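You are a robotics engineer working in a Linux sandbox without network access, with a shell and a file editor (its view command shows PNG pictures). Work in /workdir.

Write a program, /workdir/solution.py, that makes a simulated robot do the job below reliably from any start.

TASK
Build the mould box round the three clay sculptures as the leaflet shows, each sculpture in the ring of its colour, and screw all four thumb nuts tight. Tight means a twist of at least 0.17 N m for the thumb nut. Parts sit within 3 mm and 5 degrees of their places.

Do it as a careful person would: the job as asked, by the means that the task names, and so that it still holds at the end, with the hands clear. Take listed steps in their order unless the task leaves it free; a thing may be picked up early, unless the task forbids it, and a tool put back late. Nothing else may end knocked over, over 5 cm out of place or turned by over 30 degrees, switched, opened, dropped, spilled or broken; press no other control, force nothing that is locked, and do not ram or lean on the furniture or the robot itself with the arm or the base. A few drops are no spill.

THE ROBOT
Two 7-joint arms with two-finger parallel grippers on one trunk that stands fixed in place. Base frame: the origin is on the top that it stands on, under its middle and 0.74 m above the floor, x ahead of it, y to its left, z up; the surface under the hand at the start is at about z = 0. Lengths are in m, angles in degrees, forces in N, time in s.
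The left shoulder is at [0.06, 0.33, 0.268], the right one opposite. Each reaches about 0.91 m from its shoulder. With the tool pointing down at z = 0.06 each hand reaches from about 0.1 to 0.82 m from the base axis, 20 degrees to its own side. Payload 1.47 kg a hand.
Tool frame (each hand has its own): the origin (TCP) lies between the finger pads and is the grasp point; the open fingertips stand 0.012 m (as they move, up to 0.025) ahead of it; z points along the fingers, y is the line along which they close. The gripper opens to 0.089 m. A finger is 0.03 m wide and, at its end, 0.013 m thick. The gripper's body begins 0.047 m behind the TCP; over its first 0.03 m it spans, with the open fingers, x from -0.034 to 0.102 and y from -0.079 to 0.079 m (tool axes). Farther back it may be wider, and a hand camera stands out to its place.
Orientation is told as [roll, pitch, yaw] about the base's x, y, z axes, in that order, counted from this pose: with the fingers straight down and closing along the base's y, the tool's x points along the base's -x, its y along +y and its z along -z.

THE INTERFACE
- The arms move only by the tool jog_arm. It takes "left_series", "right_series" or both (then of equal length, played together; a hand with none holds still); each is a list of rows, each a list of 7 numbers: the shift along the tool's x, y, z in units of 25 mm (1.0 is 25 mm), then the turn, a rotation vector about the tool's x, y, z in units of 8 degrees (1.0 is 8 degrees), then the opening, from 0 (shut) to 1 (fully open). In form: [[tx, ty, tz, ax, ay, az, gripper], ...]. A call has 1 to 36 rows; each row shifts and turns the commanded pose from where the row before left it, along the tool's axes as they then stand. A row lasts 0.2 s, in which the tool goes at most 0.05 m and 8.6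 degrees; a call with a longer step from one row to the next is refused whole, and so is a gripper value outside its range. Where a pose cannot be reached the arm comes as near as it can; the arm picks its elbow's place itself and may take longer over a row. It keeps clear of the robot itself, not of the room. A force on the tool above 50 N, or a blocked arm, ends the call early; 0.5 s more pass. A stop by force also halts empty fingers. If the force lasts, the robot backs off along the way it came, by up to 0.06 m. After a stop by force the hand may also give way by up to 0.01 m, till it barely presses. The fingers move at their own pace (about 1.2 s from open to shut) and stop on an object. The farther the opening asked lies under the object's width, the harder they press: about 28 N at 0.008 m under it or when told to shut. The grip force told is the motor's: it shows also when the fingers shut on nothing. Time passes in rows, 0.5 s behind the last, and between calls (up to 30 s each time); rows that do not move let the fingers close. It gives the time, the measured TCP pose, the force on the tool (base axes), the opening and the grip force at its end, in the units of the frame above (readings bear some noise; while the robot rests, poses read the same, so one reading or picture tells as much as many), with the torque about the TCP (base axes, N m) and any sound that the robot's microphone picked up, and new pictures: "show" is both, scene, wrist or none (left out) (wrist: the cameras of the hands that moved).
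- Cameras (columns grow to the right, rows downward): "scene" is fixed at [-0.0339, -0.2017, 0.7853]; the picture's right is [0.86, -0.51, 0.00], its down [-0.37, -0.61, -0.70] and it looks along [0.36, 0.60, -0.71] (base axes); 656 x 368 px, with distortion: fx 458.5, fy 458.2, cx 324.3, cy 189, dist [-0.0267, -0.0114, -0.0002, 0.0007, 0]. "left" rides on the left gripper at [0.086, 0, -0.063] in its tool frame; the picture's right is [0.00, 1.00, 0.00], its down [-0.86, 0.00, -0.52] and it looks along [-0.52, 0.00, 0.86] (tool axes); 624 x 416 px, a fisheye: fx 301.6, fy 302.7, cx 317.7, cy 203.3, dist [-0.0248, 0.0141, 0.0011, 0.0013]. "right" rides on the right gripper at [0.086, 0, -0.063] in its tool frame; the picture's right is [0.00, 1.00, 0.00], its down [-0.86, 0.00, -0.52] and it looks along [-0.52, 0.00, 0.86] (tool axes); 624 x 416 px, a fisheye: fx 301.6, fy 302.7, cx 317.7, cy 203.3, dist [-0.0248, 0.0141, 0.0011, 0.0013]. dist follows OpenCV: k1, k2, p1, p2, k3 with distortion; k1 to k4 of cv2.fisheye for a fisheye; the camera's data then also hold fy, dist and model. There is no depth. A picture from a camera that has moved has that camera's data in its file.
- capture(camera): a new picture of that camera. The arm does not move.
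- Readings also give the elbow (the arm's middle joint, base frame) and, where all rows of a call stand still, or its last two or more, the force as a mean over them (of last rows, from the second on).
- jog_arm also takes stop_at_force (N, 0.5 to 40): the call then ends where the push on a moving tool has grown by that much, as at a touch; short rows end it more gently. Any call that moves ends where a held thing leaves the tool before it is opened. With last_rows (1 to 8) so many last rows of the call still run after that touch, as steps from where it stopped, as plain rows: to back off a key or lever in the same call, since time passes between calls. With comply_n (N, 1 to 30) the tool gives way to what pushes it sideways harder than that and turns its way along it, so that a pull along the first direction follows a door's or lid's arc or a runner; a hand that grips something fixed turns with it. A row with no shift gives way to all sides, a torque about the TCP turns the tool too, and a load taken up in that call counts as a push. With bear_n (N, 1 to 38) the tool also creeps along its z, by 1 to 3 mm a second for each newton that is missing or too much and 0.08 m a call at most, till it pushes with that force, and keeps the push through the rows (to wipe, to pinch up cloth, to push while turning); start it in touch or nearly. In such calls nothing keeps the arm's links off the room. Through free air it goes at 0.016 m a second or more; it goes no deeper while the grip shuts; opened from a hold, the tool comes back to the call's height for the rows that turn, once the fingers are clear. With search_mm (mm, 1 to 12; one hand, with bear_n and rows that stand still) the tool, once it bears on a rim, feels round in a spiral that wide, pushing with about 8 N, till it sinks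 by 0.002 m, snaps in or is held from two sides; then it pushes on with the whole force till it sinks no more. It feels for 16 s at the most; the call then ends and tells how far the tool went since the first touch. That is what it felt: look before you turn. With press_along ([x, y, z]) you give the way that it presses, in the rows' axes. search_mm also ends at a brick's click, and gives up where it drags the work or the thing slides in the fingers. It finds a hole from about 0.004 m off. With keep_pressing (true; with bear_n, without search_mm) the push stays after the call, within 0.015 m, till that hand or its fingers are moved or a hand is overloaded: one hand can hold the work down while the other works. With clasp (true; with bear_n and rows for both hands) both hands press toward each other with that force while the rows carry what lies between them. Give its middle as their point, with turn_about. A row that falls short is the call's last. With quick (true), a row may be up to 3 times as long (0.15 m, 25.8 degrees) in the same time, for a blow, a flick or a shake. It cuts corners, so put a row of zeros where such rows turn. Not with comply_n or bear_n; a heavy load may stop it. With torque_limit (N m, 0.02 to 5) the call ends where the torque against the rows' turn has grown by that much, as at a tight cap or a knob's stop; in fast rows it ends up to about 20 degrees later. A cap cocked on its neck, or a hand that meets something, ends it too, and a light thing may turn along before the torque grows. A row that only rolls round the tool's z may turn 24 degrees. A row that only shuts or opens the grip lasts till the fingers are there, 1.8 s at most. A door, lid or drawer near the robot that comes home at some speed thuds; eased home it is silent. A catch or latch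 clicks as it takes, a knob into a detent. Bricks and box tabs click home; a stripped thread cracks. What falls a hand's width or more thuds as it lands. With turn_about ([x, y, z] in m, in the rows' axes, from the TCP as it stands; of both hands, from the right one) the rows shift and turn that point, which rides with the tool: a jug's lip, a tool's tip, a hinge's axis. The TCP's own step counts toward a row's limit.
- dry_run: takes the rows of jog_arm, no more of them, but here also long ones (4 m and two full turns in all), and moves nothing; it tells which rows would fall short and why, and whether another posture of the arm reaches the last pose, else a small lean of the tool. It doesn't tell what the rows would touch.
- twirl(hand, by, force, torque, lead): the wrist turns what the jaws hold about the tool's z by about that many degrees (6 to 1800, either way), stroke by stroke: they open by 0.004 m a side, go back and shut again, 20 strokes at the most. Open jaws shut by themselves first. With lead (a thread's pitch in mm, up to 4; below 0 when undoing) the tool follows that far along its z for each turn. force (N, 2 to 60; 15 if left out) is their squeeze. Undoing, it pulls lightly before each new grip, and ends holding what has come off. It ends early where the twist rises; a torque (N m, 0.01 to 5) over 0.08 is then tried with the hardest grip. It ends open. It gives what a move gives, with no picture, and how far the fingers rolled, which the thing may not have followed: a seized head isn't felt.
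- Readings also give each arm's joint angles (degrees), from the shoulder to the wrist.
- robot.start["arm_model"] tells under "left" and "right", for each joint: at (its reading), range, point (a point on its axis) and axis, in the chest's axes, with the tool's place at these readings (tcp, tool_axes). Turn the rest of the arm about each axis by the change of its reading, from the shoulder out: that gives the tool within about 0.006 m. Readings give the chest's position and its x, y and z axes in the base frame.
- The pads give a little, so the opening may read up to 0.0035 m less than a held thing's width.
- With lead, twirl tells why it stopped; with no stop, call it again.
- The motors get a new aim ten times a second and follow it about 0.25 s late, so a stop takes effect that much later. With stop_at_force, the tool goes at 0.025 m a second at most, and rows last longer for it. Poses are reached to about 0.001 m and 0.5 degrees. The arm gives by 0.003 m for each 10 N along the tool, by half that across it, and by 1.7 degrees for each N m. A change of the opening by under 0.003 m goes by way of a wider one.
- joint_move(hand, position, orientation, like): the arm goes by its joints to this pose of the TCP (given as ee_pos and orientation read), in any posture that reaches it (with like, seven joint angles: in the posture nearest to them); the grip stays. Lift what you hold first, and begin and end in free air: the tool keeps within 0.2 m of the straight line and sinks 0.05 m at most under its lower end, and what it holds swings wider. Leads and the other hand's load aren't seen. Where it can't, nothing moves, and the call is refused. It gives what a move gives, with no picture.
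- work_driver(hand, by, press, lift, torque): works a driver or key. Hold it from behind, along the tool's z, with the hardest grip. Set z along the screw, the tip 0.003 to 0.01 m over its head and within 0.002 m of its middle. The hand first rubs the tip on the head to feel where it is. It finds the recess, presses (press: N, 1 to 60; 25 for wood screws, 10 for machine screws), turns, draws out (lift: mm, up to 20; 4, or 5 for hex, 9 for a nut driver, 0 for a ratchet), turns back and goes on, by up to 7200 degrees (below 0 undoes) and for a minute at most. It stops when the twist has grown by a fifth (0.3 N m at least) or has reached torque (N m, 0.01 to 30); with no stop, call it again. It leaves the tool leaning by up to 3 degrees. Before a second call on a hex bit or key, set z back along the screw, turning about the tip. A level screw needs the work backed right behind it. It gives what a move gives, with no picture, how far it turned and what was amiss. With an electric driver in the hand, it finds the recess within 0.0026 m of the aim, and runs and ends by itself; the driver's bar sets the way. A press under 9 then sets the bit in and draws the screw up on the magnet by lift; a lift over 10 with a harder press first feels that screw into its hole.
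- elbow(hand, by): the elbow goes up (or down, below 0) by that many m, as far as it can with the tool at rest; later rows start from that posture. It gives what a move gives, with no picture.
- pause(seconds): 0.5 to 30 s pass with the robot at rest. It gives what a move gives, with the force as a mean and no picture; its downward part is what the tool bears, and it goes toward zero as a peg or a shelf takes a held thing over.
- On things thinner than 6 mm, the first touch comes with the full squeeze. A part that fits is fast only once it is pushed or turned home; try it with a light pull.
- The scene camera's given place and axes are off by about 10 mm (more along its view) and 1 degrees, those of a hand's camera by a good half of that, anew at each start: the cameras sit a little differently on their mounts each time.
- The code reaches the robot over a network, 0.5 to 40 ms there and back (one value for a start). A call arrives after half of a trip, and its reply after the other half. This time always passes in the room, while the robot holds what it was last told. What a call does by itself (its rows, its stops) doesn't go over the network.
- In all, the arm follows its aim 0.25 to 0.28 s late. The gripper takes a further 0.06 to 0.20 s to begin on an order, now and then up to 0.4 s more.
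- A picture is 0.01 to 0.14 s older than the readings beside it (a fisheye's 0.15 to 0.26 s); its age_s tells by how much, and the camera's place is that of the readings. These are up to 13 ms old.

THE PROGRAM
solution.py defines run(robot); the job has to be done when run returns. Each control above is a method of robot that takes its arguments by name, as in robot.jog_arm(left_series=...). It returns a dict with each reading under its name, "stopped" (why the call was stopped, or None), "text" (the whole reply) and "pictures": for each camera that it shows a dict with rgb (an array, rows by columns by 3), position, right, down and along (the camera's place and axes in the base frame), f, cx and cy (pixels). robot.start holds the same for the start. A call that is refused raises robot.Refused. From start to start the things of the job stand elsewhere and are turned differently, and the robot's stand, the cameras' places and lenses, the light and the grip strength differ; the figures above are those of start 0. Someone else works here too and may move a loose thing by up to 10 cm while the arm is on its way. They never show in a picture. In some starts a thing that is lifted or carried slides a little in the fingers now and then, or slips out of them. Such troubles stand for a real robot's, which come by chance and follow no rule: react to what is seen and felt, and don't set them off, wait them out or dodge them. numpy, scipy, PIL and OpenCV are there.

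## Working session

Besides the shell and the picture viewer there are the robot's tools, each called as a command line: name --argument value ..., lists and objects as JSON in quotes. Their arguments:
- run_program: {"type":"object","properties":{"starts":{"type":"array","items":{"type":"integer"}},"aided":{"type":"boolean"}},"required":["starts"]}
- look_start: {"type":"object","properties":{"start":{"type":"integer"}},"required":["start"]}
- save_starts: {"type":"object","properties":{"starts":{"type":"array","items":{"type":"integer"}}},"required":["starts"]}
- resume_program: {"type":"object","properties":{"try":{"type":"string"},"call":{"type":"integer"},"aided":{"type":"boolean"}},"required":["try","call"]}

Start 0 reads:
clock: 0.0
left_ee_pos: [0.3238, 0.4653, 0.3872]
left_orientation: [0.0, 0.0, 0.0]
left_ft_force: [0.0, -0.2, 0.0]
left_wrist_torque: [0.06, -0.01, -0.04]
left_gripper_width: 0.0889
left_gripper_force: 0.1
left_joint angles: [-40.1, -34.1, 8.5, 120.9, 4.7, 92.9, 147.2]
left_elbow: [-0.0311, 0.2445, 0.5409]
right_ee_pos: [0.3849, 0.0712, 0.3798]
right_orientation: [0.0, 0.0, 0.0]
right_ft_force: [-0.5, -0.4, 0.0]
right_wrist_torque: [-0.02, -0.03, 0.01]
right_gripper_width: 0.089
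right_gripper_force: 0.0
right_joint angles: [42.6, 9.1, 9.6, 81.0, -1.5, 90.0, -128.0]
right_elbow: [0.1257, -0.2601, 0.5506]
chest position: [0.0001, 0.0, 0.2679]
chest axes: [[1.0, 0.0, 0.0], [0.0, 1.0, 0.0], [0.0, 0.0, 1.0]]
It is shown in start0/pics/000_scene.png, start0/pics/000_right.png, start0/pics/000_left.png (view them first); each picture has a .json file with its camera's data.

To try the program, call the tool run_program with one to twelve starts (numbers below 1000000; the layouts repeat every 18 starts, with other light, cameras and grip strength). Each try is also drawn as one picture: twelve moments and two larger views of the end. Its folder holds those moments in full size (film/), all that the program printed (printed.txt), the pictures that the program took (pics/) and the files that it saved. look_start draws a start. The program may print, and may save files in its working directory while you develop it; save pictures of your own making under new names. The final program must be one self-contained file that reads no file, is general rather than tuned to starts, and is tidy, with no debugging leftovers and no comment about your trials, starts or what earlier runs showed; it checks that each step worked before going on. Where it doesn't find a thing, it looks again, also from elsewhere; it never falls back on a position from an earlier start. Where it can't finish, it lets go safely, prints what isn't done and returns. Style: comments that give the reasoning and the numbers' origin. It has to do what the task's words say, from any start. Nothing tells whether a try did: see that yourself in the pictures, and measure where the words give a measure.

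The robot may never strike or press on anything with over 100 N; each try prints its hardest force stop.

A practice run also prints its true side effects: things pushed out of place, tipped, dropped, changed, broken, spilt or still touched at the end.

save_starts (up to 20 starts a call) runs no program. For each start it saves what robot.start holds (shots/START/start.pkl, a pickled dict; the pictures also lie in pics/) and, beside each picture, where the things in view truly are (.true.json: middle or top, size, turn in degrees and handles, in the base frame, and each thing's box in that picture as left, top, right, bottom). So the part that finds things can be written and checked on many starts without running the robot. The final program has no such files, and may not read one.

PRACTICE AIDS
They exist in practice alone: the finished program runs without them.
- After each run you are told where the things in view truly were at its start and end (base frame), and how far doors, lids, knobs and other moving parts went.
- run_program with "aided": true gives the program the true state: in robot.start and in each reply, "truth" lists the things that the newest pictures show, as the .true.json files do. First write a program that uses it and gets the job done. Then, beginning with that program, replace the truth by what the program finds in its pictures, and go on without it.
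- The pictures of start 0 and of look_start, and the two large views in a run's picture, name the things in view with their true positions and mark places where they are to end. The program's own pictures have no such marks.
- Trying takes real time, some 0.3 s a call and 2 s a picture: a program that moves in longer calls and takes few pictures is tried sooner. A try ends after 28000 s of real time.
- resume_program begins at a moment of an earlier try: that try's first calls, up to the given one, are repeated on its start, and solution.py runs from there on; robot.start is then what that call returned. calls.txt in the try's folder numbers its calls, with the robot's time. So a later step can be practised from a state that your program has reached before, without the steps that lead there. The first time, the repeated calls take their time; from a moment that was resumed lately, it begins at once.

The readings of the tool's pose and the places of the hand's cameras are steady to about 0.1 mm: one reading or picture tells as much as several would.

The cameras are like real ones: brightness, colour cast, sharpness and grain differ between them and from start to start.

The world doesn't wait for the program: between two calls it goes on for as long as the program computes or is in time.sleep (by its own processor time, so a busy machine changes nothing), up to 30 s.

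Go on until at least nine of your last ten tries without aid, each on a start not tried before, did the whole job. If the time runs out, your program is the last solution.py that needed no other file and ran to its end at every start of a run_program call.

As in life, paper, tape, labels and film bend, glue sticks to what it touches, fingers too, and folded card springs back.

```bash
cd /workdir; ls -laR . | head -50; cat start0/pics/*.json; nproc; free -g; python3 -c "import cv2, scipy, numpy; print(cv2.__version__, scipy.__version__, numpy.__version__)"; pip list 2>/dev/null
```

```text
.:
total 16
drwxr-xr-x  4 agent agent 4096 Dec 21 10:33 .
drwxr-xr-x 22 root  root  4096 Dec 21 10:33 ..
drwxr-xr-x  2 agent agent 4096 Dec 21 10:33 pics
drwxr-xr-x  3 agent agent 4096 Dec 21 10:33 start0

./pics:
total 8
drwxr-xr-x 2 agent agent 4096 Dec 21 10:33 .
drwxr-xr-x 4 agent agent 4096 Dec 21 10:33 ..

./start0:
total 12
drwxr-xr-x 3 agent agent 4096 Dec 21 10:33 .
drwxr-xr-x 4 agent agent 4096 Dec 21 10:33 ..
drwxr-xr-x 2 agent agent 4096 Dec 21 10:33 pics

./start0/pics:
total 1108
drwxr-xr-x 2 agent agent   4096 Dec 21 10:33 .
drwxr-xr-x 3 agent agent   4096 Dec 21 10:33 ..
-rw-r--r-- 1 agent agent    270 Jan  1  1970 000_left.json
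-rw-r--r-- 1 agent agent 361814 Jan  1  1970 000_left.png
-rw-r--r-- 1 agent agent    268 Jan  1  1970 000_right.json
-rw-r--r-- 1 agent agent 375098 Jan  1  1970 000_right.png
-rw-r--r-- 1 agent agent    278 Jan  1  1970 000_scene.json
-rw-r--r-- 1 agent agent 369735 Jan  1  1970 000_scene.png
{"position": [0.2378, 0.4649, 0.4511], "right": [0.0003, 1.0, 0.0011], "down": [0.8567, -0.0009, 0.5159], "along": [0.5159, 0.0008, -0.8567], "f": 301.6, "cx": 317.7, "cy": 203.3, "fy": 302.7, "dist": [-0.0248, 0.0141, 0.0011, 0.0013], "model": "fisheye", "age_s": 0.18}{"position": [0.298, 0.0722, 0.4433], "right": [0.0001, 1.0, 0.001], "down": [0.8564, -0.0006, 0.5163], "along": [0.5163, 0.0008, -0.8564], "f": 301.6, "cx": 317.7, "cy": 203.3, "fy": 302.7, "dist": [-0.0248, 0.0141, 0.0011, 0.0013], "model": "fisheye", "age_s": 0.23}{"position": [-0.0339, -0.2017, 0.7853], "right": [0.8575, -0.5145, 0.0], "down": [-0.3665, -0.6107, -0.702], "along": [0.3612, 0.6019, -0.7122], "f": 458.5, "cx": 324.3, "cy": 189.0, "fy": 458.2, "dist": [-0.0267, -0.0114, -0.0002, 0.0007, 0], "model": "radial", "age_s": 0.11}2
               total        used        free      shared  buff/cache   available
Mem:               3           0           3           0           0           3
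Swap:              0           0           0
4.12.0 1.16.1 2.3.5
```

View /workdir/start0/pics/000_scene.png

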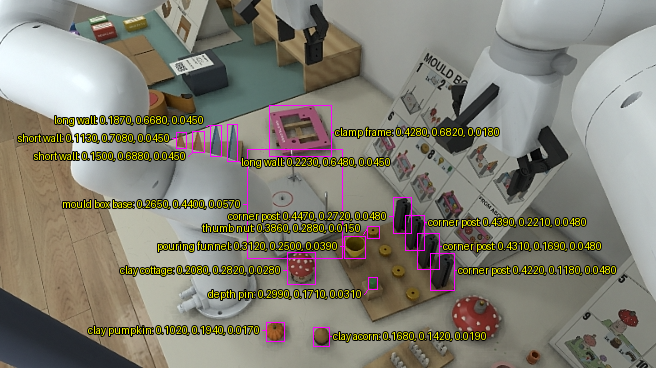

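View /workdir/start0/pics/000_right.png

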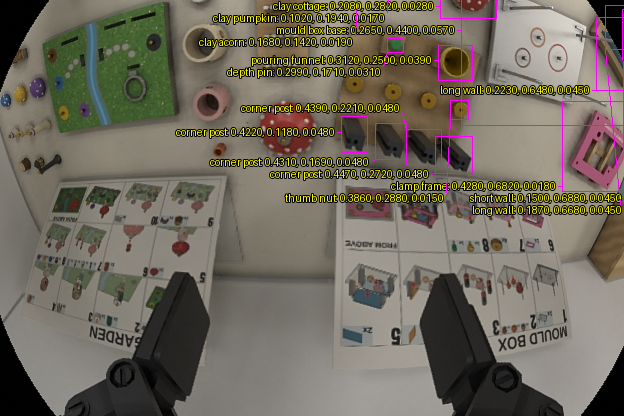

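View /workdir/start0/pics/000_left.png

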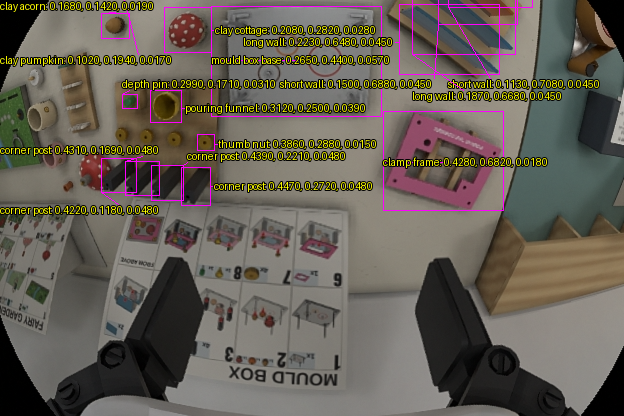

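save_starts --starts '[0,1,2,3,4,5,6,7,8,9,10,11,12,13,14,15,16,17]'

```text
shots/0: start.pkl, pics/000_scene.true.json, pics/000_right.true.json, pics/000_left.true.json
shots/1: start.pkl, pics/000_scene.true.json, pics/000_right.true.json, pics/000_left.true.json
shots/2: start.pkl, pics/000_scene.true.json, pics/000_right.true.json, pics/000_left.true.json
shots/3: start.pkl, pics/000_scene.true.json, pics/000_right.true.json, pics/000_left.true.json
shots/4: start.pkl, pics/000_scene.true.json, pics/000_right.true.json, pics/000_left.true.json
shots/5: start.pkl, pics/000_scene.true.json, pics/000_right.true.json, pics/000_left.true.json
shots/6: start.pkl, pics/000_scene.true.json, pics/000_right.true.json, pics/000_left.true.json
shots/7: start.pkl, pics/000_scene.true.json, pics/000_right.true.json, pics/000_left.true.json
shots/8: start.pkl, pics/000_scene.true.json, pics/000_right.true.json, pics/000_left.true.json
shots/9: start.pkl, pics/000_scene.true.json, pics/000_right.true.json, pics/000_left.true.json
shots/10: start.pkl, pics/000_scene.true.json, pics/000_right.true.json, pics/000_left.true.json
shots/11: start.pkl, pics/000_scene.true.json, pics/000_right.true.json, pics/000_left.true.json
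shots/12: start.pkl, pics/000_scene.true.json, pics/000_right.true.json, pics/000_left.true.json
shots/13: start.pkl, pics/000_scene.true.json, pics/000_right.true.json, pics/000_left.true.json
shots/14: start.pkl, pics/000_scene.true.json, pics/000_right.true.json, pics/000_left.true.json
shots/15: start.pkl, pics/000_scene.true.json, pics/000_right.true.json, pics/000_left.true.json
shots/16: start.pkl, pics/000_scene.true.json, pics/000_right.true.json, pics/000_left.true.json
shots/17: start.pkl, pics/000_scene.true.json, pics/000_right.true.json, pics/000_left.true.json
```

```bash
cd /workdir; ls shots/0 shots/0/pics; cat shots/0/pics/000_scene.true.json; echo; cat shots/0/pics/000_left.true.json; python3 -c "
import pickle
d=pickle.load(open('shots/0/start.pkl','rb'))
for k,v in d.items():
    if k=='pictures':
        for c,p in v.items(): print(c,{kk:(vv if kk!='rgb' else vv.shape) for kk,vv in p.items()})
    else: print(k,v)
"
```

```text
shots/0:
pics
start.pkl

shots/0/pics:
000_left.json
000_left.png
000_left.true.json
000_right.json
000_right.png
000_right.true.json
000_scene.json
000_scene.png
000_scene.true.json
{"time_s": 0.0, "things": [{"name": "mould box base", "centre": [0.265, 0.44, 0.057], "size": [0.206, 0.154, 0.114], "yaw": -92.0, "tilt": 0, "foot_top_z": [0.0, 0.114], "box": [247, 149, 342, 258]}, {"name": "clay cottage", "centre": [0.208, 0.282, 0.028], "size": [0.053, 0.053, 0.056], "yaw": -103.0, "tilt": 0, "foot_top_z": [0.0, 0.057], "box": [287, 252, 315, 284]}, {"name": "clay pumpkin", "centre": [0.102, 0.194, 0.017], "size": [0.034, 0.032, 0.033], "yaw": -81.0, "tilt": 0, "foot_top_z": [0.0, 0.033], "box": [266, 322, 284, 341]}, {"name": "clay acorn", "centre": [0.168, 0.142, 0.019], "size": [0.028, 0.027, 0.037], "yaw": -71.0, "tilt":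 0, "foot_top_z": [0.0, 0.037], "box": [313, 327, 329, 346]}, {"name": "corner post", "centre": [0.447, 0.272, 0.048], "size": [0.022, 0.022, 0.08], "yaw": -99.0, "tilt": 0, "foot_top_z": [0.008, 0.088], "box": [393, 197, 411, 233]}, {"name": "corner post", "centre": [0.439, 0.221, 0.048], "size": [0.022, 0.022, 0.08], "yaw": -99.0, "tilt": 0, "foot_top_z": [0.008, 0.088], "box": [405, 215, 424, 250]}, {"name": "corner post", "centre": [0.431, 0.169, 0.048], "size": [0.022, 0.022, 0.08], "yaw": -99.0, "tilt": 0, "foot_top_z": [0.008, 0.088], "box": [417, 233, 439, 269]}, {"name": "corner post", "centre": [0.422, 0.118, 0.048], "size": [0.022, 0.022, 0.08], "yaw": -99.0, "tilt": 0, "foot_top_z": [0.008, 0.088], "box": [430, 253, 454, 290]}, {"name": "short wall", "centre": [0.113, 0.708, 0.045], "size": [0.091, 0.005, 0.08], "yaw": -119.0, "tilt": 0, "foot_top_z": [0.005, 0.085], "box": [176, 132, 186, 148]}, {"name": "short wall", "centre": [0.15, 0.688, 0.045], "size": [0.091, 0.005, 0.08], "yaw": -119.0, "tilt": 0, "foot_top_z": [0.005, 0.085], "box": [192, 131, 204, 152]}, {"name": "long wall", "centre": [0.187, 0.668, 0.045], "size": [0.143, 0.005, 0.08], "yaw": -119.0, "tilt": 0, "foot_top_z": [0.005, 0.085], "box": [210, 125, 221, 156]}, {"name": "long wall", "centre": [0.223, 0.648, 0.045], "size": [0.143, 0.005, 0.08], "yaw": -119.0, "tilt": 0, "foot_top_z": [0.005, 0.085], "box": [227, 124, 237, 161]}, {"name": "clamp frame", "centre": [0.428, 0.682, 0.018], "size": [0.18, 0.128, 0.008], "yaw": -106.0, "tilt": 0, "foot_top_z": [0.014, 0.022], "box": [269, 105, 331, 156]}, {"name": "pouring funnel", "centre": [0.312, 0.25, 0.039], "size": [0.04, 0.04, 0.054], "yaw": -99.0, "tilt": 0, "foot_top_z": [0.012, 0.066], "box": [344, 236, 365, 258]}, {"name": "depth pin",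 "centre": [0.299, 0.171, 0.031], "size": [0.016, 0.016, 0.038], "yaw": -99.0, "tilt": 0, "foot_top_z": [0.012, 0.05], "box": [368, 277, 377, 289]}, {"name": "thumb nut", "centre": [0.386, 0.288, 0.015], "size": [0.025, 0.024, 0.014], "yaw": -99.0, "tilt": 0, "foot_top_z": [0.008, 0.022], "box": [367, 226, 379, 238]}]}
{"time_s": 0.0, "things": [{"name": "mould box base", "centre": [0.265, 0.44, 0.057], "size": [0.206, 0.154, 0.114], "yaw": -92.0, "tilt": 0, "foot_top_z": [0.0, 0.114], "box": [211, 6, 381, 116]}, {"name": "clay cottage", "centre": [0.208, 0.282, 0.028], "size": [0.053, 0.053, 0.056], "yaw": -103.0, "tilt": 0, "foot_top_z": [0.0, 0.057], "box": [164, 7, 211, 52]}, {"name": "clay pumpkin", "centre": [0.102, 0.194, 0.017], "size": [0.034, 0.032, 0.033], "yaw": -81.0, "tilt": 0, "foot_top_z": [0.0, 0.033], "box": [123, -36, 154, -6]}, {"name": "clay acorn", "centre": [0.168, 0.142, 0.019], "size": [0.028, 0.027, 0.037], "yaw": -71.0, "tilt": 0, "foot_top_z": [0.0, 0.037], "box": [101, 13, 129, 38]}, {"name": "corner post", "centre": [0.447, 0.272, 0.048], "size": [0.022, 0.022, 0.08], "yaw": -99.0, "tilt": 0, "foot_top_z": [0.008, 0.088], "box": [181, 167, 210, 205]}, {"name": "corner post", "centre": [0.439, 0.221, 0.048], "size": [0.022, 0.022, 0.08], "yaw": -99.0, "tilt": 0, "foot_top_z": [0.008, 0.088], "box": [151, 165, 183, 200]}, {"name": "corner post", "centre": [0.431, 0.169, 0.048], "size": [0.022, 0.022, 0.08], "yaw": -99.0, "tilt": 0, "foot_top_z": [0.008, 0.088], "box": [125, 161, 159, 195]}, {"name": "corner post", "centre": [0.422, 0.118, 0.048], "size": [0.022, 0.022, 0.08], "yaw": -99.0, "tilt": 0, "foot_top_z": [0.008, 0.088], "box": [101, 158, 136, 192]}, {"name": "short wall", "centre": [0.113, 0.708, 0.045], "size": [0.091, 0.005, 0.08],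 "yaw": -119.0, "tilt": 0, "foot_top_z": [0.005, 0.085], "box": [448, -61, 532, 7]}, {"name": "short wall", "centre": [0.15, 0.688, 0.045], "size": [0.091, 0.005, 0.08], "yaw": -119.0, "tilt": 0, "foot_top_z": [0.005, 0.085], "box": [438, -37, 517, 24]}, {"name": "long wall", "centre": [0.187, 0.668, 0.045], "size": [0.143, 0.005, 0.08], "yaw": -119.0, "tilt": 0, "foot_top_z": [0.005, 0.085], "box": [412, -23, 515, 54]}, {"name": "long wall", "centre": [0.223, 0.648, 0.045], "size": [0.143, 0.005, 0.08], "yaw": -119.0, "tilt": 0, "foot_top_z": [0.005, 0.085], "box": [399, 4, 499, 74]}, {"name": "clamp frame", "centre": [0.428, 0.682, 0.018], "size": [0.18, 0.128, 0.008], "yaw": -106.0, "tilt": 0, "foot_top_z": [0.014, 0.022], "box": [383, 111, 503, 210]}, {"name": "pouring funnel", "centre": [0.312, 0.25, 0.039], "size": [0.04, 0.04, 0.054], "yaw": -99.0, "tilt": 0, "foot_top_z": [0.012, 0.066], "box": [150, 90, 181, 122]}, {"name": "depth pin", "centre": [0.299, 0.171, 0.031], "size": [0.016, 0.016, 0.038], "yaw": -99.0, "tilt": 0, "foot_top_z": [0.012, 0.05], "box": [122, 94, 137, 108]}, {"name": "thumb nut", "centre": [0.386, 0.288, 0.015], "size": [0.025, 0.024, 0.014], "yaw": -99.0, "tilt": 0, "foot_top_z": [0.008, 0.022], "box": [197, 134, 214, 150]}]}stopped None
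text clock: 0.0
left_ee_pos: [0.3238, 0.4653, 0.3872]
left_orientation: [0.0, 0.0, 0.0]
left_ft_force: [0.0, -0.2, 0.0]
left_wrist_torque: [0.06, -0.01, -0.04]
left_gripper_width: 0.0889
left_gripper_force: 0.1
left_joint angles: [-40.1, -34.1, 8.5, 120.9, 4.7, 92.9, 147.2]
left_elbow: [-0.0311, 0.2445, 0.5409]
right_ee_pos: [0.3849, 0.0712, 0.3798]
right_orientation: [0.0, 0.0, 0.0]
right_ft_force: [-0.5, -0.4, 0.0]
right_wrist_torque: [-0.02, -0.03, 0.01]
right_gripper_width: 0.089
right_gripper_force: 0.0
right_joint angles: [42.6, 9.1, 9.6, 81.0, -1.5, 90.0, -128.0]
right_elbow: [0.1257, -0.2601, 0.5506]
chest position: [0.0001, 0.0, 0.2679]
chest axes: [[1.0, 0.0, 0.0], [0.0, 1.0, 0.0], [0.0, 0.0, 1.0]]
clock 0.0
left_ee_pos [0.3238, 0.4653, 0.3872]
left_orientation [0.0, 0.0, 0.0]
left_ft_force [0.0, -0.2, 0.0]
left_wrist_torque [0.06, -0.01, -0.04]
left_gripper_width 0.0889
left_gripper_force 0.1
left_joint angles [-40.1, -34.1, 8.5, 120.9, 4.7, 92.9, 147.2]
left_elbow [-0.0311, 0.2445, 0.5409]
right_ee_pos [0.3849, 0.0712, 0.3798]
right_orientation [0.0, 0.0, 0.0]
right_ft_force [-0.5, -0.4, 0.0]
right_wrist_torque [-0.02, -0.03, 0.01]
right_gripper_width 0.089
right_gripper_force 0.0
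right_joint angles [42.6, 9.1, 9.6, 81.0, -1.5, 90.0, -128.0]
right_elbow [0.1257, -0.2601, 0.5506]
chest position [0.0001, 0.0, 0.2679]
chest axes [[1.0, 0.0, 0.0], [0.0, 1.0, 0.0], [0.0, 0.0, 1.0]]
scene {'position': array([-0.0339, -0.2017,  0.7853]), 'right': array([ 0.8575, -0.5145,  0.    ]), 'down': array([-0.3665, -0.6107, -0.702 ]), 'along': array([ 0.3612,  0.6019, -0.7122]), 'f': 458.5, 'cx': 324.3, 'cy': 189.0, 'fy': 458.2, 'dist': array([-0.0267, -0.0114, -0.0002,  0.0007,  0.    ]), 'model': 'radial', 'age_s': 0.11, 'rgb': (368, 656, 3)}
right {'position': array([0.298 , 0.0722, 0.4433]), 'right': array([1.e-04, 1.e+00, 1.e-03]), 'down': array([ 8.564e-01, -6.000e-04,  5.163e-01]), 'along': array([ 5.163e-01,  8.000e-04, -8.564e-01]), 'f': 301.6, 'cx': 317.7, 'cy': 203.3, 'fy': 302.7, 'dist': array([-0.0248,  0.0141,  0.0011,  0.0013]), 'model': 'fisheye', 'age_s': 0.23, 'rgb': (416, 624, 3)}
left {'position': array([0.2378, 0.4649, 0.4511]), 'right': array([3.0e-04, 1.0e+00, 1.1e-03]), 'down': array([ 0.8567, -0.0009,  0.5159]), 'along': array([ 5.159e-01,  8.000e-04, -8.567e-01]), 'f': 301.6, 'cx': 317.7, 'cy': 203.3, 'fy': 302.7, 'dist': array([-0.0248,  0.0141,  0.0011,  0.0013]), 'model': 'fisheye', 'age_s': 0.18, 'rgb': (416, 624, 3)}
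arm_model {'left': {'at': [-40.13, -34.05, 8.49, 120.89, 4.75, 92.87, 147.16], 'range': [[-175.0, 175.0], [-116.0, 118.0], [-175.0, 175.0], [-3.0, 181.0], [-175.0, 175.0], [-95.0, 178.0], [-175.0, 175.0]], 'point': [[0.06, 0.33, 0.0], [0.06, 0.33, 0.0], [-0.0655, 0.2243, 0.2428], [-0.0276, 0.2461, 0.2719], [0.2601, 0.4241, 0.3661], [0.2601, 0.4241, 0.3661], [0.3239, 0.4653, 0.2691]], 'axis': [[0.0, 0.0, -1.0], [-0.6445, 0.7646, 0.0], [0.4282, 0.3609, -0.8285], [-0.5439, 0.8351, 0.0827], [-0.8392, -0.5416, -0.05], [-0.5423, 0.8402, 0.0], [0.0001, 0.0001, 1.0]], 'slides': [False, False, False, False, False, False, False], 'tcp': [0.3239, 0.4653, 0.1193], 'tool_axes': [[-1.0, 0.0, 0.0001], [0.0, 1.0, -0.0001], [-0.0001, -0.0001, -1.0]]}, 'right': {'at': [42.6, 9.12, 9.56, 81.02, -1.52, 89.99, -127.96], 'range': [[-175.0, 175.0], [-116.0, 118.0], [-175.0, 175.0], [-3.0, 181.0], [-175.0, 175.0], [-95.0, 178.0], [-175.0, 175.0]], 'point': [[0.06, -0.33, 0.0], [0.06, -0.33, 0.0], [0.0942, -0.2986, 0.2893], [0.1259, -0.2576, 0.2811], [0.3382, 0.0112, 0.3585], [0.3382, 0.0112, 0.3585], [0.385, 0.0711, 0.2615]], 'axis': [[0.0, 0.0, 1.0], [-0.6768, 0.7361, 0.0], [0.1167, 0.1073, 0.9874], [-0.7881, 0.615, 0.0263], [0.6152, 0.7884, -0.0002], [-0.7884, 0.6152, -0.0003], [0.0002, -0.0002, -1.0]], 'slides': [False, False, False, False, False, False, False], 'tcp': [0.385, 0.0711, 0.1117], 'tool_axes': [[-1.0, 0.0, -0.0002], [0.0, 1.0, -0.0002], [0.0002, -0.0002, -1.0]]}}
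```

```bash
cd /workdir; mkdir -p dev v; cat > dev/mont.py <<'E'
import cv2, numpy as np, sys
def mont(files, cols, out, scale=1.0, labels=None):
    ims=[cv2.imread(f) if isinstance(f,str) else f for f in files]
    h=max(i.shape[0] for i in ims); w=max(i.shape[1] for i in ims)
    rows=(len(ims)+cols-1)//cols
    M=np.zeros((rows*h,cols*w,3),np.uint8)
    for k,i in enumerate(ims):
        i=i.copy()
        if labels: cv2.putText(i,str(labels[k]),(5,20),0,0.6,(0,255,255),2)
        M[k//cols*h:k//cols*h+i.shape[0],k%cols*w:k%cols*w+i.shape[1]]=i
    if scale!=1: M=cv2.resize(M,None,fx=scale,fy=scale,interpolation=cv2.INTER_AREA if scale<1 else cv2.INTER_CUBIC)
    cv2.imwrite(out,M)
E
cd dev; python3 -c "
from mont import *
mont([f'../shots/{i}/pics/000_scene.png' for i in range(9)],3,'../v/m1.png',labels=list(range(9)))
mont([f'../shots/{i}/pics/000_scene.png' for i in range(9,18)],3,'../v/m2.png',labels=list(range(9,18)))
"
```

```text
(no output)
```

View /workdir/v/m1.png

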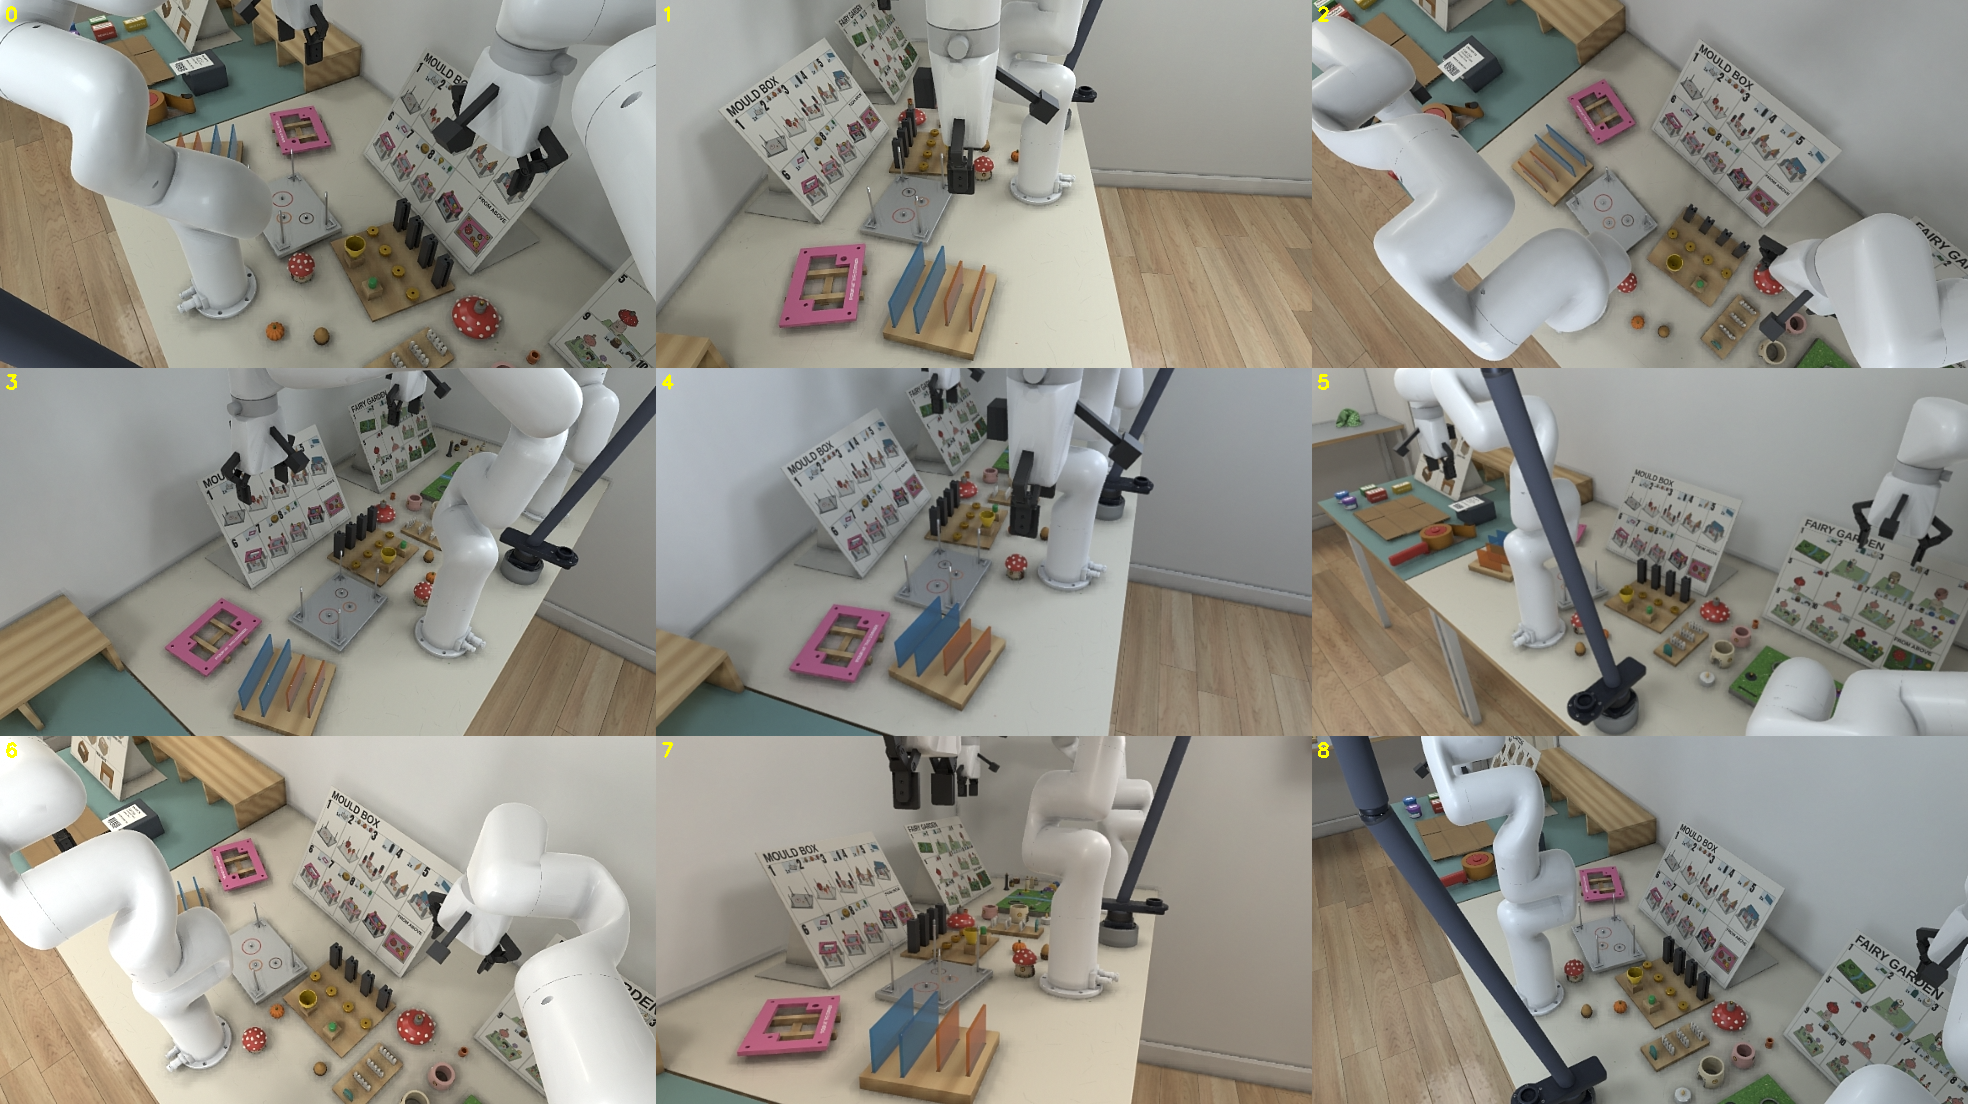

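View /workdir/v/m2.png

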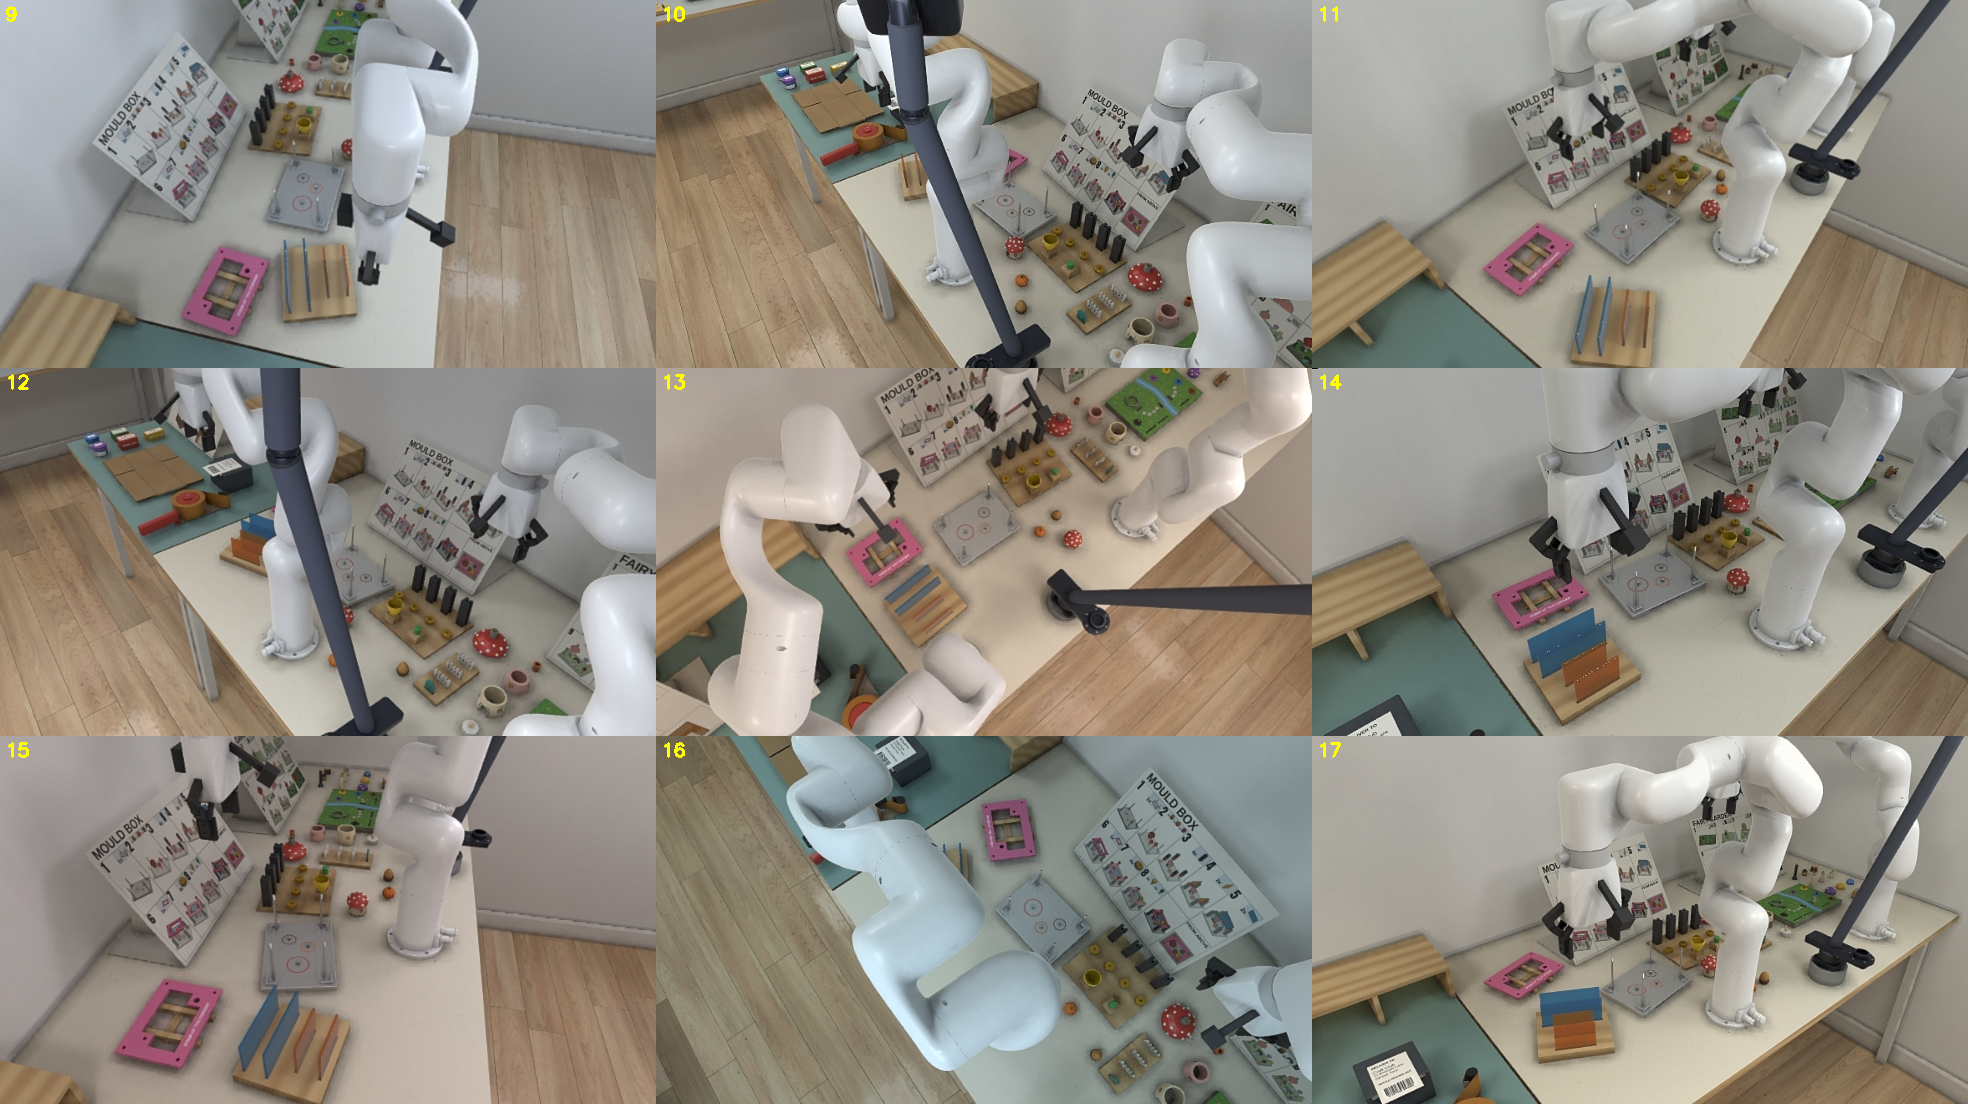

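```bash
cd /workdir; python3 -c "
import json,pickle
for i in range(18):
    d=pickle.load(open(f'shots/{i}/start.pkl','rb'))
    print('---',i,d['left_ee_pos'],d['right_ee_pos'],d['chest position'],d['pictures']['scene']['position'])
    seen={}
    for c in ['scene','left','right']:
        for t in json.load(open(f'shots/{i}/pics/000_{c}.true.json'))['things']:
            seen[(t['name'],tuple(t['centre']))]=t
    print('; '.join(f\"{''.join(w[:3] for w in t['name'].split()[-2:])} {t['centre'][0]:.2f},{t['centre'][1]:.2f},{t['yaw']:.0f}\" for t in seen.values()))
"
```

```text
--- 0 [0.3238, 0.4653, 0.3872] [0.3849, 0.0712, 0.3798] [0.0001, 0.0, 0.2679] [-0.0339 -0.2017  0.7853]
boxbas 0.27,0.44,-92; clacot 0.21,0.28,-103; clapum 0.10,0.19,-81; claaco 0.17,0.14,-71; corpos 0.45,0.27,-99; corpos 0.44,0.22,-99; corpos 0.43,0.17,-99; corpos 0.42,0.12,-99; showal 0.11,0.71,-119; showal 0.15,0.69,-119; lonwal 0.19,0.67,-119; lonwal 0.22,0.65,-119; clafra 0.43,0.68,-106; poufun 0.31,0.25,-99; deppin 0.30,0.17,-99; thunut 0.39,0.29,-99
--- 1 [0.1859, 0.7101, 0.331] [0.4628, 0.0114, 0.3496] [-0.0001, 0.0002, 0.2679] [0.1358 1.1732 0.651 ]
boxbas 0.35,0.43,-100; clacot 0.19,0.29,-89; clapum 0.11,0.21,-60; claaco 0.20,0.17,-79; corpos 0.41,0.28,-90; corpos 0.41,0.22,-90; corpos 0.41,0.17,-90; corpos 0.41,0.12,-90; showal 0.17,0.71,-100; showal 0.21,0.70,-100; lonwal 0.25,0.69,-100; lonwal 0.29,0.69,-100; clafra 0.46,0.67,-78; poufun 0.28,0.23,-90; deppin 0.28,0.15,-90; thunut 0.35,0.28,-90
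--- 2 [0.0682, 0.7304, 0.3516] [0.3163, 0.0527, 0.399] [-0.0, 0.0001, 0.268] [0.084  0.1864 1.0347]
boxbas 0.27,0.44,-97; clacot 0.17,0.28,-82; clapum 0.12,0.19,-116; claaco 0.15,0.13,-104; corpos 0.40,0.28,-84; corpos 0.41,0.23,-84; corpos 0.41,0.18,-84; corpos 0.42,0.13,-84; showal 0.19,0.65,-88; showal 0.23,0.65,-88; lonwal 0.27,0.65,-88; lonwal 0.31,0.65,-88; clafra 0.47,0.68,-104; poufun 0.28,0.22,-84; deppin 0.29,0.14,-84; thunut 0.34,0.28,-84
--- 3 [0.4095, 0.5198, 0.3556] [0.3888, 0.0451, 0.3507] [-0.0001, 0.0001, 0.268] [-0.1172  0.9722  0.778 ]
boxbas 0.29,0.42,-87; clacot 0.15,0.26,-56; clapum 0.17,0.18,-62; claaco 0.21,0.12,-77; corpos 0.41,0.27,-90; corpos 0.41,0.22,-90; corpos 0.41,0.16,-90; corpos 0.41,0.11,-90; showal 0.17,0.64,-69; showal 0.21,0.66,-69; lonwal 0.25,0.67,-69; lonwal 0.29,0.69,-69; clafra 0.46,0.67,-84; poufun 0.28,0.23,-90; deppin 0.28,0.14,-90; thunut 0.35,0.27,-90
--- 4 [0.0682, 0.7304, 0.3991] [0.4547, 0.0865, 0.2958] [-0.0001, -0.0001, 0.2682] [-0.0183  1.1763  0.6617]
boxbas 0.32,0.45,-93; clacot 0.17,0.37,-121; clapum 0.22,0.20,-121; claaco 0.14,0.19,-51; corpos 0.42,0.28,-88; corpos 0.42,0.23,-88; corpos 0.42,0.17,-88; corpos 0.42,0.12,-88; showal 0.16,0.68,-100; showal 0.20,0.67,-100; lonwal 0.24,0.67,-100; lonwal 0.28,0.66,-100; clafra 0.43,0.70,-83; poufun 0.29,0.23,-88; deppin 0.29,0.15,-88; thunut 0.35,0.28,-88
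--- 5 [0.0684, 0.7302, 0.3523] [0.4341, -0.3299, 0.3568] [0.0002, -0.0, 0.2681] [-0.4166 -0.4304  0.7615]
boxbas 0.25,0.44,-105; clacot 0.14,0.26,-84; clapum 0.15,0.19,-91; claaco 0.07,0.19,-102; corpos 0.41,0.28,-86; corpos 0.41,0.23,-86; corpos 0.41,0.17,-86; corpos 0.42,0.12,-86; showal 0.12,0.67,-73; showal 0.17,0.68,-73; lonwal 0.20,0.70,-73; lonwal 0.25,0.71,-73; clafra 0.43,0.71,-57; poufun 0.28,0.23,-86; deppin 0.29,0.14,-86; thunut 0.34,0.28,-86
--- 6 [0.0681, 0.7304, 0.3475] [0.4626, 0.0162, 0.3129] [0.0, 0.0001, 0.268] [ 0.0179 -0.1188  0.928 ]
boxbas 0.29,0.41,-95; clacot 0.14,0.24,-89; clapum 0.23,0.27,-84; claaco 0.21,0.10,-71; corpos 0.41,0.27,-90; corpos 0.41,0.22,-90; corpos 0.41,0.16,-90; corpos 0.41,0.11,-90; showal 0.15,0.68,-111; showal 0.19,0.66,-111; lonwal 0.23,0.65,-111; lonwal 0.27,0.63,-111; clafra 0.44,0.71,-111; poufun 0.28,0.23,-90; deppin 0.28,0.14,-90; thunut 0.35,0.27,-90
--- 7 [0.1863, 0.7102, 0.3823] [0.5497, -0.3302, 0.3571] [0.0001, 0.0001, 0.268] [-0.0902  1.2799  0.3975]
boxbas 0.31,0.43,-96; clacot 0.17,0.30,-97; clapum 0.21,0.17,-104; claaco 0.14,0.19,-85; corpos 0.44,0.28,-90; corpos 0.44,0.23,-90; corpos 0.44,0.18,-90; corpos 0.44,0.13,-90; showal 0.13,0.68,-84; showal 0.17,0.69,-84; lonwal 0.21,0.69,-84; lonwal 0.26,0.69,-84; clafra 0.45,0.69,-60; poufun 0.31,0.24,-90; deppin 0.31,0.16,-90; thunut 0.38,0.29,-90
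--- 8 [0.0683, 0.7305, 0.3989] [0.5497, -0.3305, 0.3572] [-0.0, -0.0, 0.2679] [-0.1552 -0.5296  0.928 ]
boxbas 0.31,0.42,-98; clacot 0.17,0.35,-93; clapum 0.22,0.19,-54; claaco 0.14,0.21,-84; corpos 0.41,0.27,-90; corpos 0.41,0.22,-90; corpos 0.41,0.16,-90; corpos 0.41,0.11,-90; showal 0.12,0.70,-103; showal 0.16,0.69,-103; lonwal 0.20,0.68,-103; lonwal 0.24,0.68,-103; clafra 0.42,0.69,-110; poufun 0.28,0.23,-90; deppin 0.28,0.14,-90; thunut 0.35,0.27,-90
--- 9 [0.068, 0.7303, 0.2912] [0.3906, 0.0284, 0.3845] [0.0, 0.0001, 0.2678] [0.0528 1.0454 0.8743]
boxbas 0.27,0.44,-91; clacot 0.18,0.28,-97; clapum 0.15,0.17,-94; claaco 0.07,0.19,-68; corpos 0.45,0.30,-87; corpos 0.46,0.25,-87; corpos 0.46,0.20,-87; corpos 0.46,0.14,-87; showal 0.12,0.66,-72; showal 0.16,0.67,-72; lonwal 0.20,0.69,-72; lonwal 0.24,0.70,-72; clafra 0.37,0.74,-96; poufun 0.33,0.25,-87; deppin 0.33,0.17,-87; thunut 0.39,0.30,-87
--- 10 [0.0681, 0.7303, 0.3233] [0.3882, 0.0507, 0.3485] [-0.0001, 0.0001, 0.2682] [-0.3468 -0.4126  0.9887]
boxbas 0.31,0.42,-84; clacot 0.21,0.28,-105; clapum 0.17,0.19,-99; claaco 0.12,0.13,-93; corpos 0.41,0.27,-90; corpos 0.41,0.22,-90; corpos 0.41,0.16,-90; corpos 0.41,0.11,-90; showal 0.11,0.71,-110; showal 0.15,0.70,-110; lonwal 0.19,0.69,-110; lonwal 0.23,0.67,-110; clafra 0.41,0.65,-76; poufun 0.28,0.23,-90; deppin 0.28,0.14,-90; thunut 0.35,0.27,-90
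--- 11 [0.3788, 0.5168, 0.2905] [0.3883, 0.0508, 0.3268] [0.0, 0.0, 0.2682] [-0.1412  1.      0.7828]
boxbas 0.31,0.44,-95; clacot 0.17,0.29,-88; clapum 0.19,0.18,-92; claaco 0.22,0.13,-105; corpos 0.41,0.29,-91; corpos 0.41,0.24,-91; corpos 0.41,0.19,-91; corpos 0.41,0.14,-91; showal 0.11,0.66,-59; showal 0.14,0.68,-59; lonwal 0.18,0.70,-59; lonwal 0.21,0.72,-59; clafra 0.44,0.68,-88; poufun 0.28,0.25,-91; deppin 0.28,0.17,-91; thunut 0.35,0.30,-91
--- 12 [0.068, 0.7306, 0.3722] [0.3873, 0.0576, 0.3183] [-0.0001, 0.0001, 0.2681] [-0.3888 -0.3592  0.9394]
boxbas 0.33,0.43,-97; clacot 0.19,0.29,-79; clapum 0.10,0.21,-91; claaco 0.20,0.10,-104; corpos 0.43,0.27,-90; corpos 0.43,0.22,-90; corpos 0.43,0.17,-90; corpos 0.43,0.11,-90; showal 0.11,0.64,-66; showal 0.15,0.66,-66; lonwal 0.19,0.67,-66; lonwal 0.23,0.69,-66; clafra 0.39,0.73,-82; poufun 0.30,0.23,-90; deppin 0.30,0.15,-90; thunut 0.36,0.28,-90
--- 13 [0.3693, 0.279, 0.3736] [0.3821, -0.0852, 0.3638] [0.0, 0.0001, 0.268] [0.0077 0.3112 1.0466]
boxbas 0.33,0.05,-94; clacot 0.12,-0.13,-90; clapum 0.20,-0.08,-116; claaco 0.21,-0.16,-84; corpos 0.45,-0.13,-97; corpos 0.44,-0.18,-97; corpos 0.44,-0.23,-97; corpos 0.43,-0.29,-97; showal 0.18,0.30,-89; showal 0.22,0.30,-89; lonwal 0.26,0.30,-89; lonwal 0.30,0.30,-89; clafra 0.43,0.30,-92; poufun 0.32,-0.16,-97; deppin 0.31,-0.24,-97; thunut 0.39,-0.12,-97
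--- 14 [0.1863, 0.7101, 0.319] [0.3854, 0.0689, 0.3284] [-0.0, 0.0, 0.2681] [-0.2208  0.9666  0.7012]
boxbas 0.34,0.44,-98; clacot 0.20,0.30,-74; clapum 0.15,0.16,-105; claaco 0.16,0.08,-61; corpos 0.42,0.27,-89; corpos 0.42,0.22,-89; corpos 0.43,0.17,-89; corpos 0.43,0.12,-89; showal 0.18,0.72,-95; showal 0.22,0.72,-95; lonwal 0.26,0.72,-95; lonwal 0.30,0.71,-95; clafra 0.47,0.67,-94; poufun 0.29,0.23,-89; deppin 0.30,0.15,-89; thunut 0.36,0.28,-89
--- 15 [0.4179, 0.4856, 0.3455] [0.3178, 0.0416, 0.3829] [0.0, 0.0001, 0.2681] [0.1081 1.1211 0.6913]
boxbas 0.31,0.44,-76; clacot 0.20,0.25,-59; clapum 0.14,0.17,-81; claaco 0.14,0.10,-87; corpos 0.43,0.28,-85; corpos 0.43,0.23,-85; corpos 0.44,0.17,-85; corpos 0.44,0.12,-85; showal 0.19,0.69,-98; showal 0.23,0.68,-98; lonwal 0.27,0.68,-98; lonwal 0.32,0.67,-98; clafra 0.49,0.67,-91; poufun 0.30,0.22,-85; deppin 0.31,0.14,-85; thunut 0.36,0.28,-85
--- 16 [0.0684, 0.7305, 0.3183] [0.3854, 0.0696, 0.3345] [-0.0004, -0.0, 0.2679] [0.0204 0.2569 1.0581]
boxbas 0.33,0.43,-85; clacot 0.16,0.26,-86; clapum 0.23,0.21,-56; claaco 0.21,0.09,-87; corpos 0.44,0.28,-88; corpos 0.45,0.23,-88; corpos 0.45,0.18,-88; corpos 0.45,0.13,-88; showal 0.12,0.72,-123; showal 0.15,0.70,-123; lonwal 0.19,0.68,-123; lonwal 0.22,0.65,-123; clafra 0.41,0.70,-119; poufun 0.32,0.24,-88; deppin 0.32,0.16,-88; thunut 0.38,0.29,-88
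--- 17 [0.0683, 0.7305, 0.3596] [0.3843, 0.074, 0.3888] [-0.0001, -0.0002, 0.2679] [-0.5342  1.1245  0.8031]
boxbas 0.27,0.43,-80; clacot 0.21,0.25,-76; clapum 0.09,0.22,-99; claaco 0.09,0.16,-64; corpos 0.42,0.27,-92; corpos 0.41,0.21,-92; corpos 0.41,0.16,-92; corpos 0.41,0.11,-92; showal 0.18,0.71,-117; showal 0.21,0.69,-117; lonwal 0.25,0.67,-117; lonwal 0.29,0.66,-117; clafra 0.50,0.67,-72; poufun 0.28,0.23,-92; deppin 0.28,0.15,-92; thunut 0.35,0.28,-92
```

```bash
cd /workdir; cat > dev/lib0.py <<'E'
import numpy as np, cv2, pickle
from scipy.spatial.transform import Rotation as Rot
R0=np.diag([-1.,1.,-1.])
def rpy(r=0,p=0,y=0): return Rot.from_euler('xyz',[r,p,y],degrees=True).as_matrix()@R0
CAM=np.array([0.086,0,-0.063])
class Arm:
    def __init__(s,robot,side):
        s.r=robot; s.side=side; s.last=robot.start; s.grip=min(1,s.last[side+'_gripper_width']/0.089)
    @property
    def p(s): return np.array(s.last[s.side+'_ee_pos'])
    @property
    def R(s): return rpy(*s.last[s.side+'_orientation'])
    @property
    def F(s): return np.array(s.last[s.side+'_ft_force'])
    @property
    def T(s): return np.array(s.last[s.side+'_wrist_torque'])
    @property
    def w(s): return s.last[s.side+'_gripper_width']
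    @property
    def q(s): return s.last[s.side+'_joint angles']
    def rows(s,p,R,p0,Ra,step=0.04,astep=8,grip=None):
        g=s.grip if grip is None else grip
        rv=Rot.from_matrix(Ra.T@R).as_rotvec(degrees=True)
        n=int(max(1,np.ceil(np.linalg.norm(p-p0)/step),np.ceil(np.linalg.norm(rv)/astep)))
        out=[]
        for i in range(n):
            Ri=Ra@Rot.from_rotvec(rv*i/n,degrees=True).as_matrix()
            out.append([*(Ri.T@(p-p0)/n/0.025),*(rv/n/8),g])
        return [[float(x) for x in r] for r in out]
    def jog(s,rows,**k):
        for i in range(0,len(rows),36):
            s.last=s.r.jog_arm(**{s.side+'_series':rows[i:i+36]},**k)
            if s.last['stopped']: print('STOP',s.last['stopped']); break
        return s.last
    def go(s,p,R=None,step=0.04,grip=None,**k):
        if grip is not None: s.grip=grip
        p=np.array(p,float); R=s.R if R is None else R
        s.jog(s.rows(p,R,s.p,s.R,step),**k)
        e=s.p-p
        print('go',p.round(4),'err',(e*1000).round(1),'rot',Rot.from_matrix(s.R@R.T).as_rotvec(degrees=True).round(2),'F',s.F,'T',s.T,'w',s.w,'q',s.q)
        return s.last
    def setgrip(s,g,n=1):
        s.grip=g; s.jog([[0,0,0,0,0,0,g]]*n); print('grip',g,s.w,s.last[s.side+'_gripper_force'],s.F)
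    def snap(s,name):
        r=s.r.capture(camera=s.side); pic=r['pictures'][s.side]
        pickle.dump(dict(pic=pic,truth=r.get('truth'),p=s.p,R=s.R,w=s.w,q=s.q),open(name+'.pkl','wb'))
        cv2.imwrite(name+'.png',pic['rgb'][...,::-1]); return r
    def look(s,target,dist,R,name):
        along=R@np.array([-0.5159,0,0.8567])
        s.go(np.array(target)-along*dist-R@CAM,R); return s.snap(name)
E
cat > dev/e1.py <<'E'
def run(robot):
    a=Arm(robot,'left'); b=Arm(robot,'right')
    print(robot.start.get('truth'))
    b.go([0.35,-0.25,0.38],rpy())
    a.go([0.35,0.35,0.35],rpy())
    r=a.snap('top'); print(r['text']); print(r.keys()); print(r.get('truth'))
    a.go([0.45,0.32,0.25],rpy(0,-30,0)); a.snap('leaf0')
    a.go([0.47,0.40,0.25],rpy(0,-30,0)); a.snap('leaf1')
    a.go([0.47,0.22,0.25],rpy(0,-30,0)); a.snap('leaf2')
E
cat dev/lib0.py dev/e1.py > solution.py
```

```text
(no output)
```

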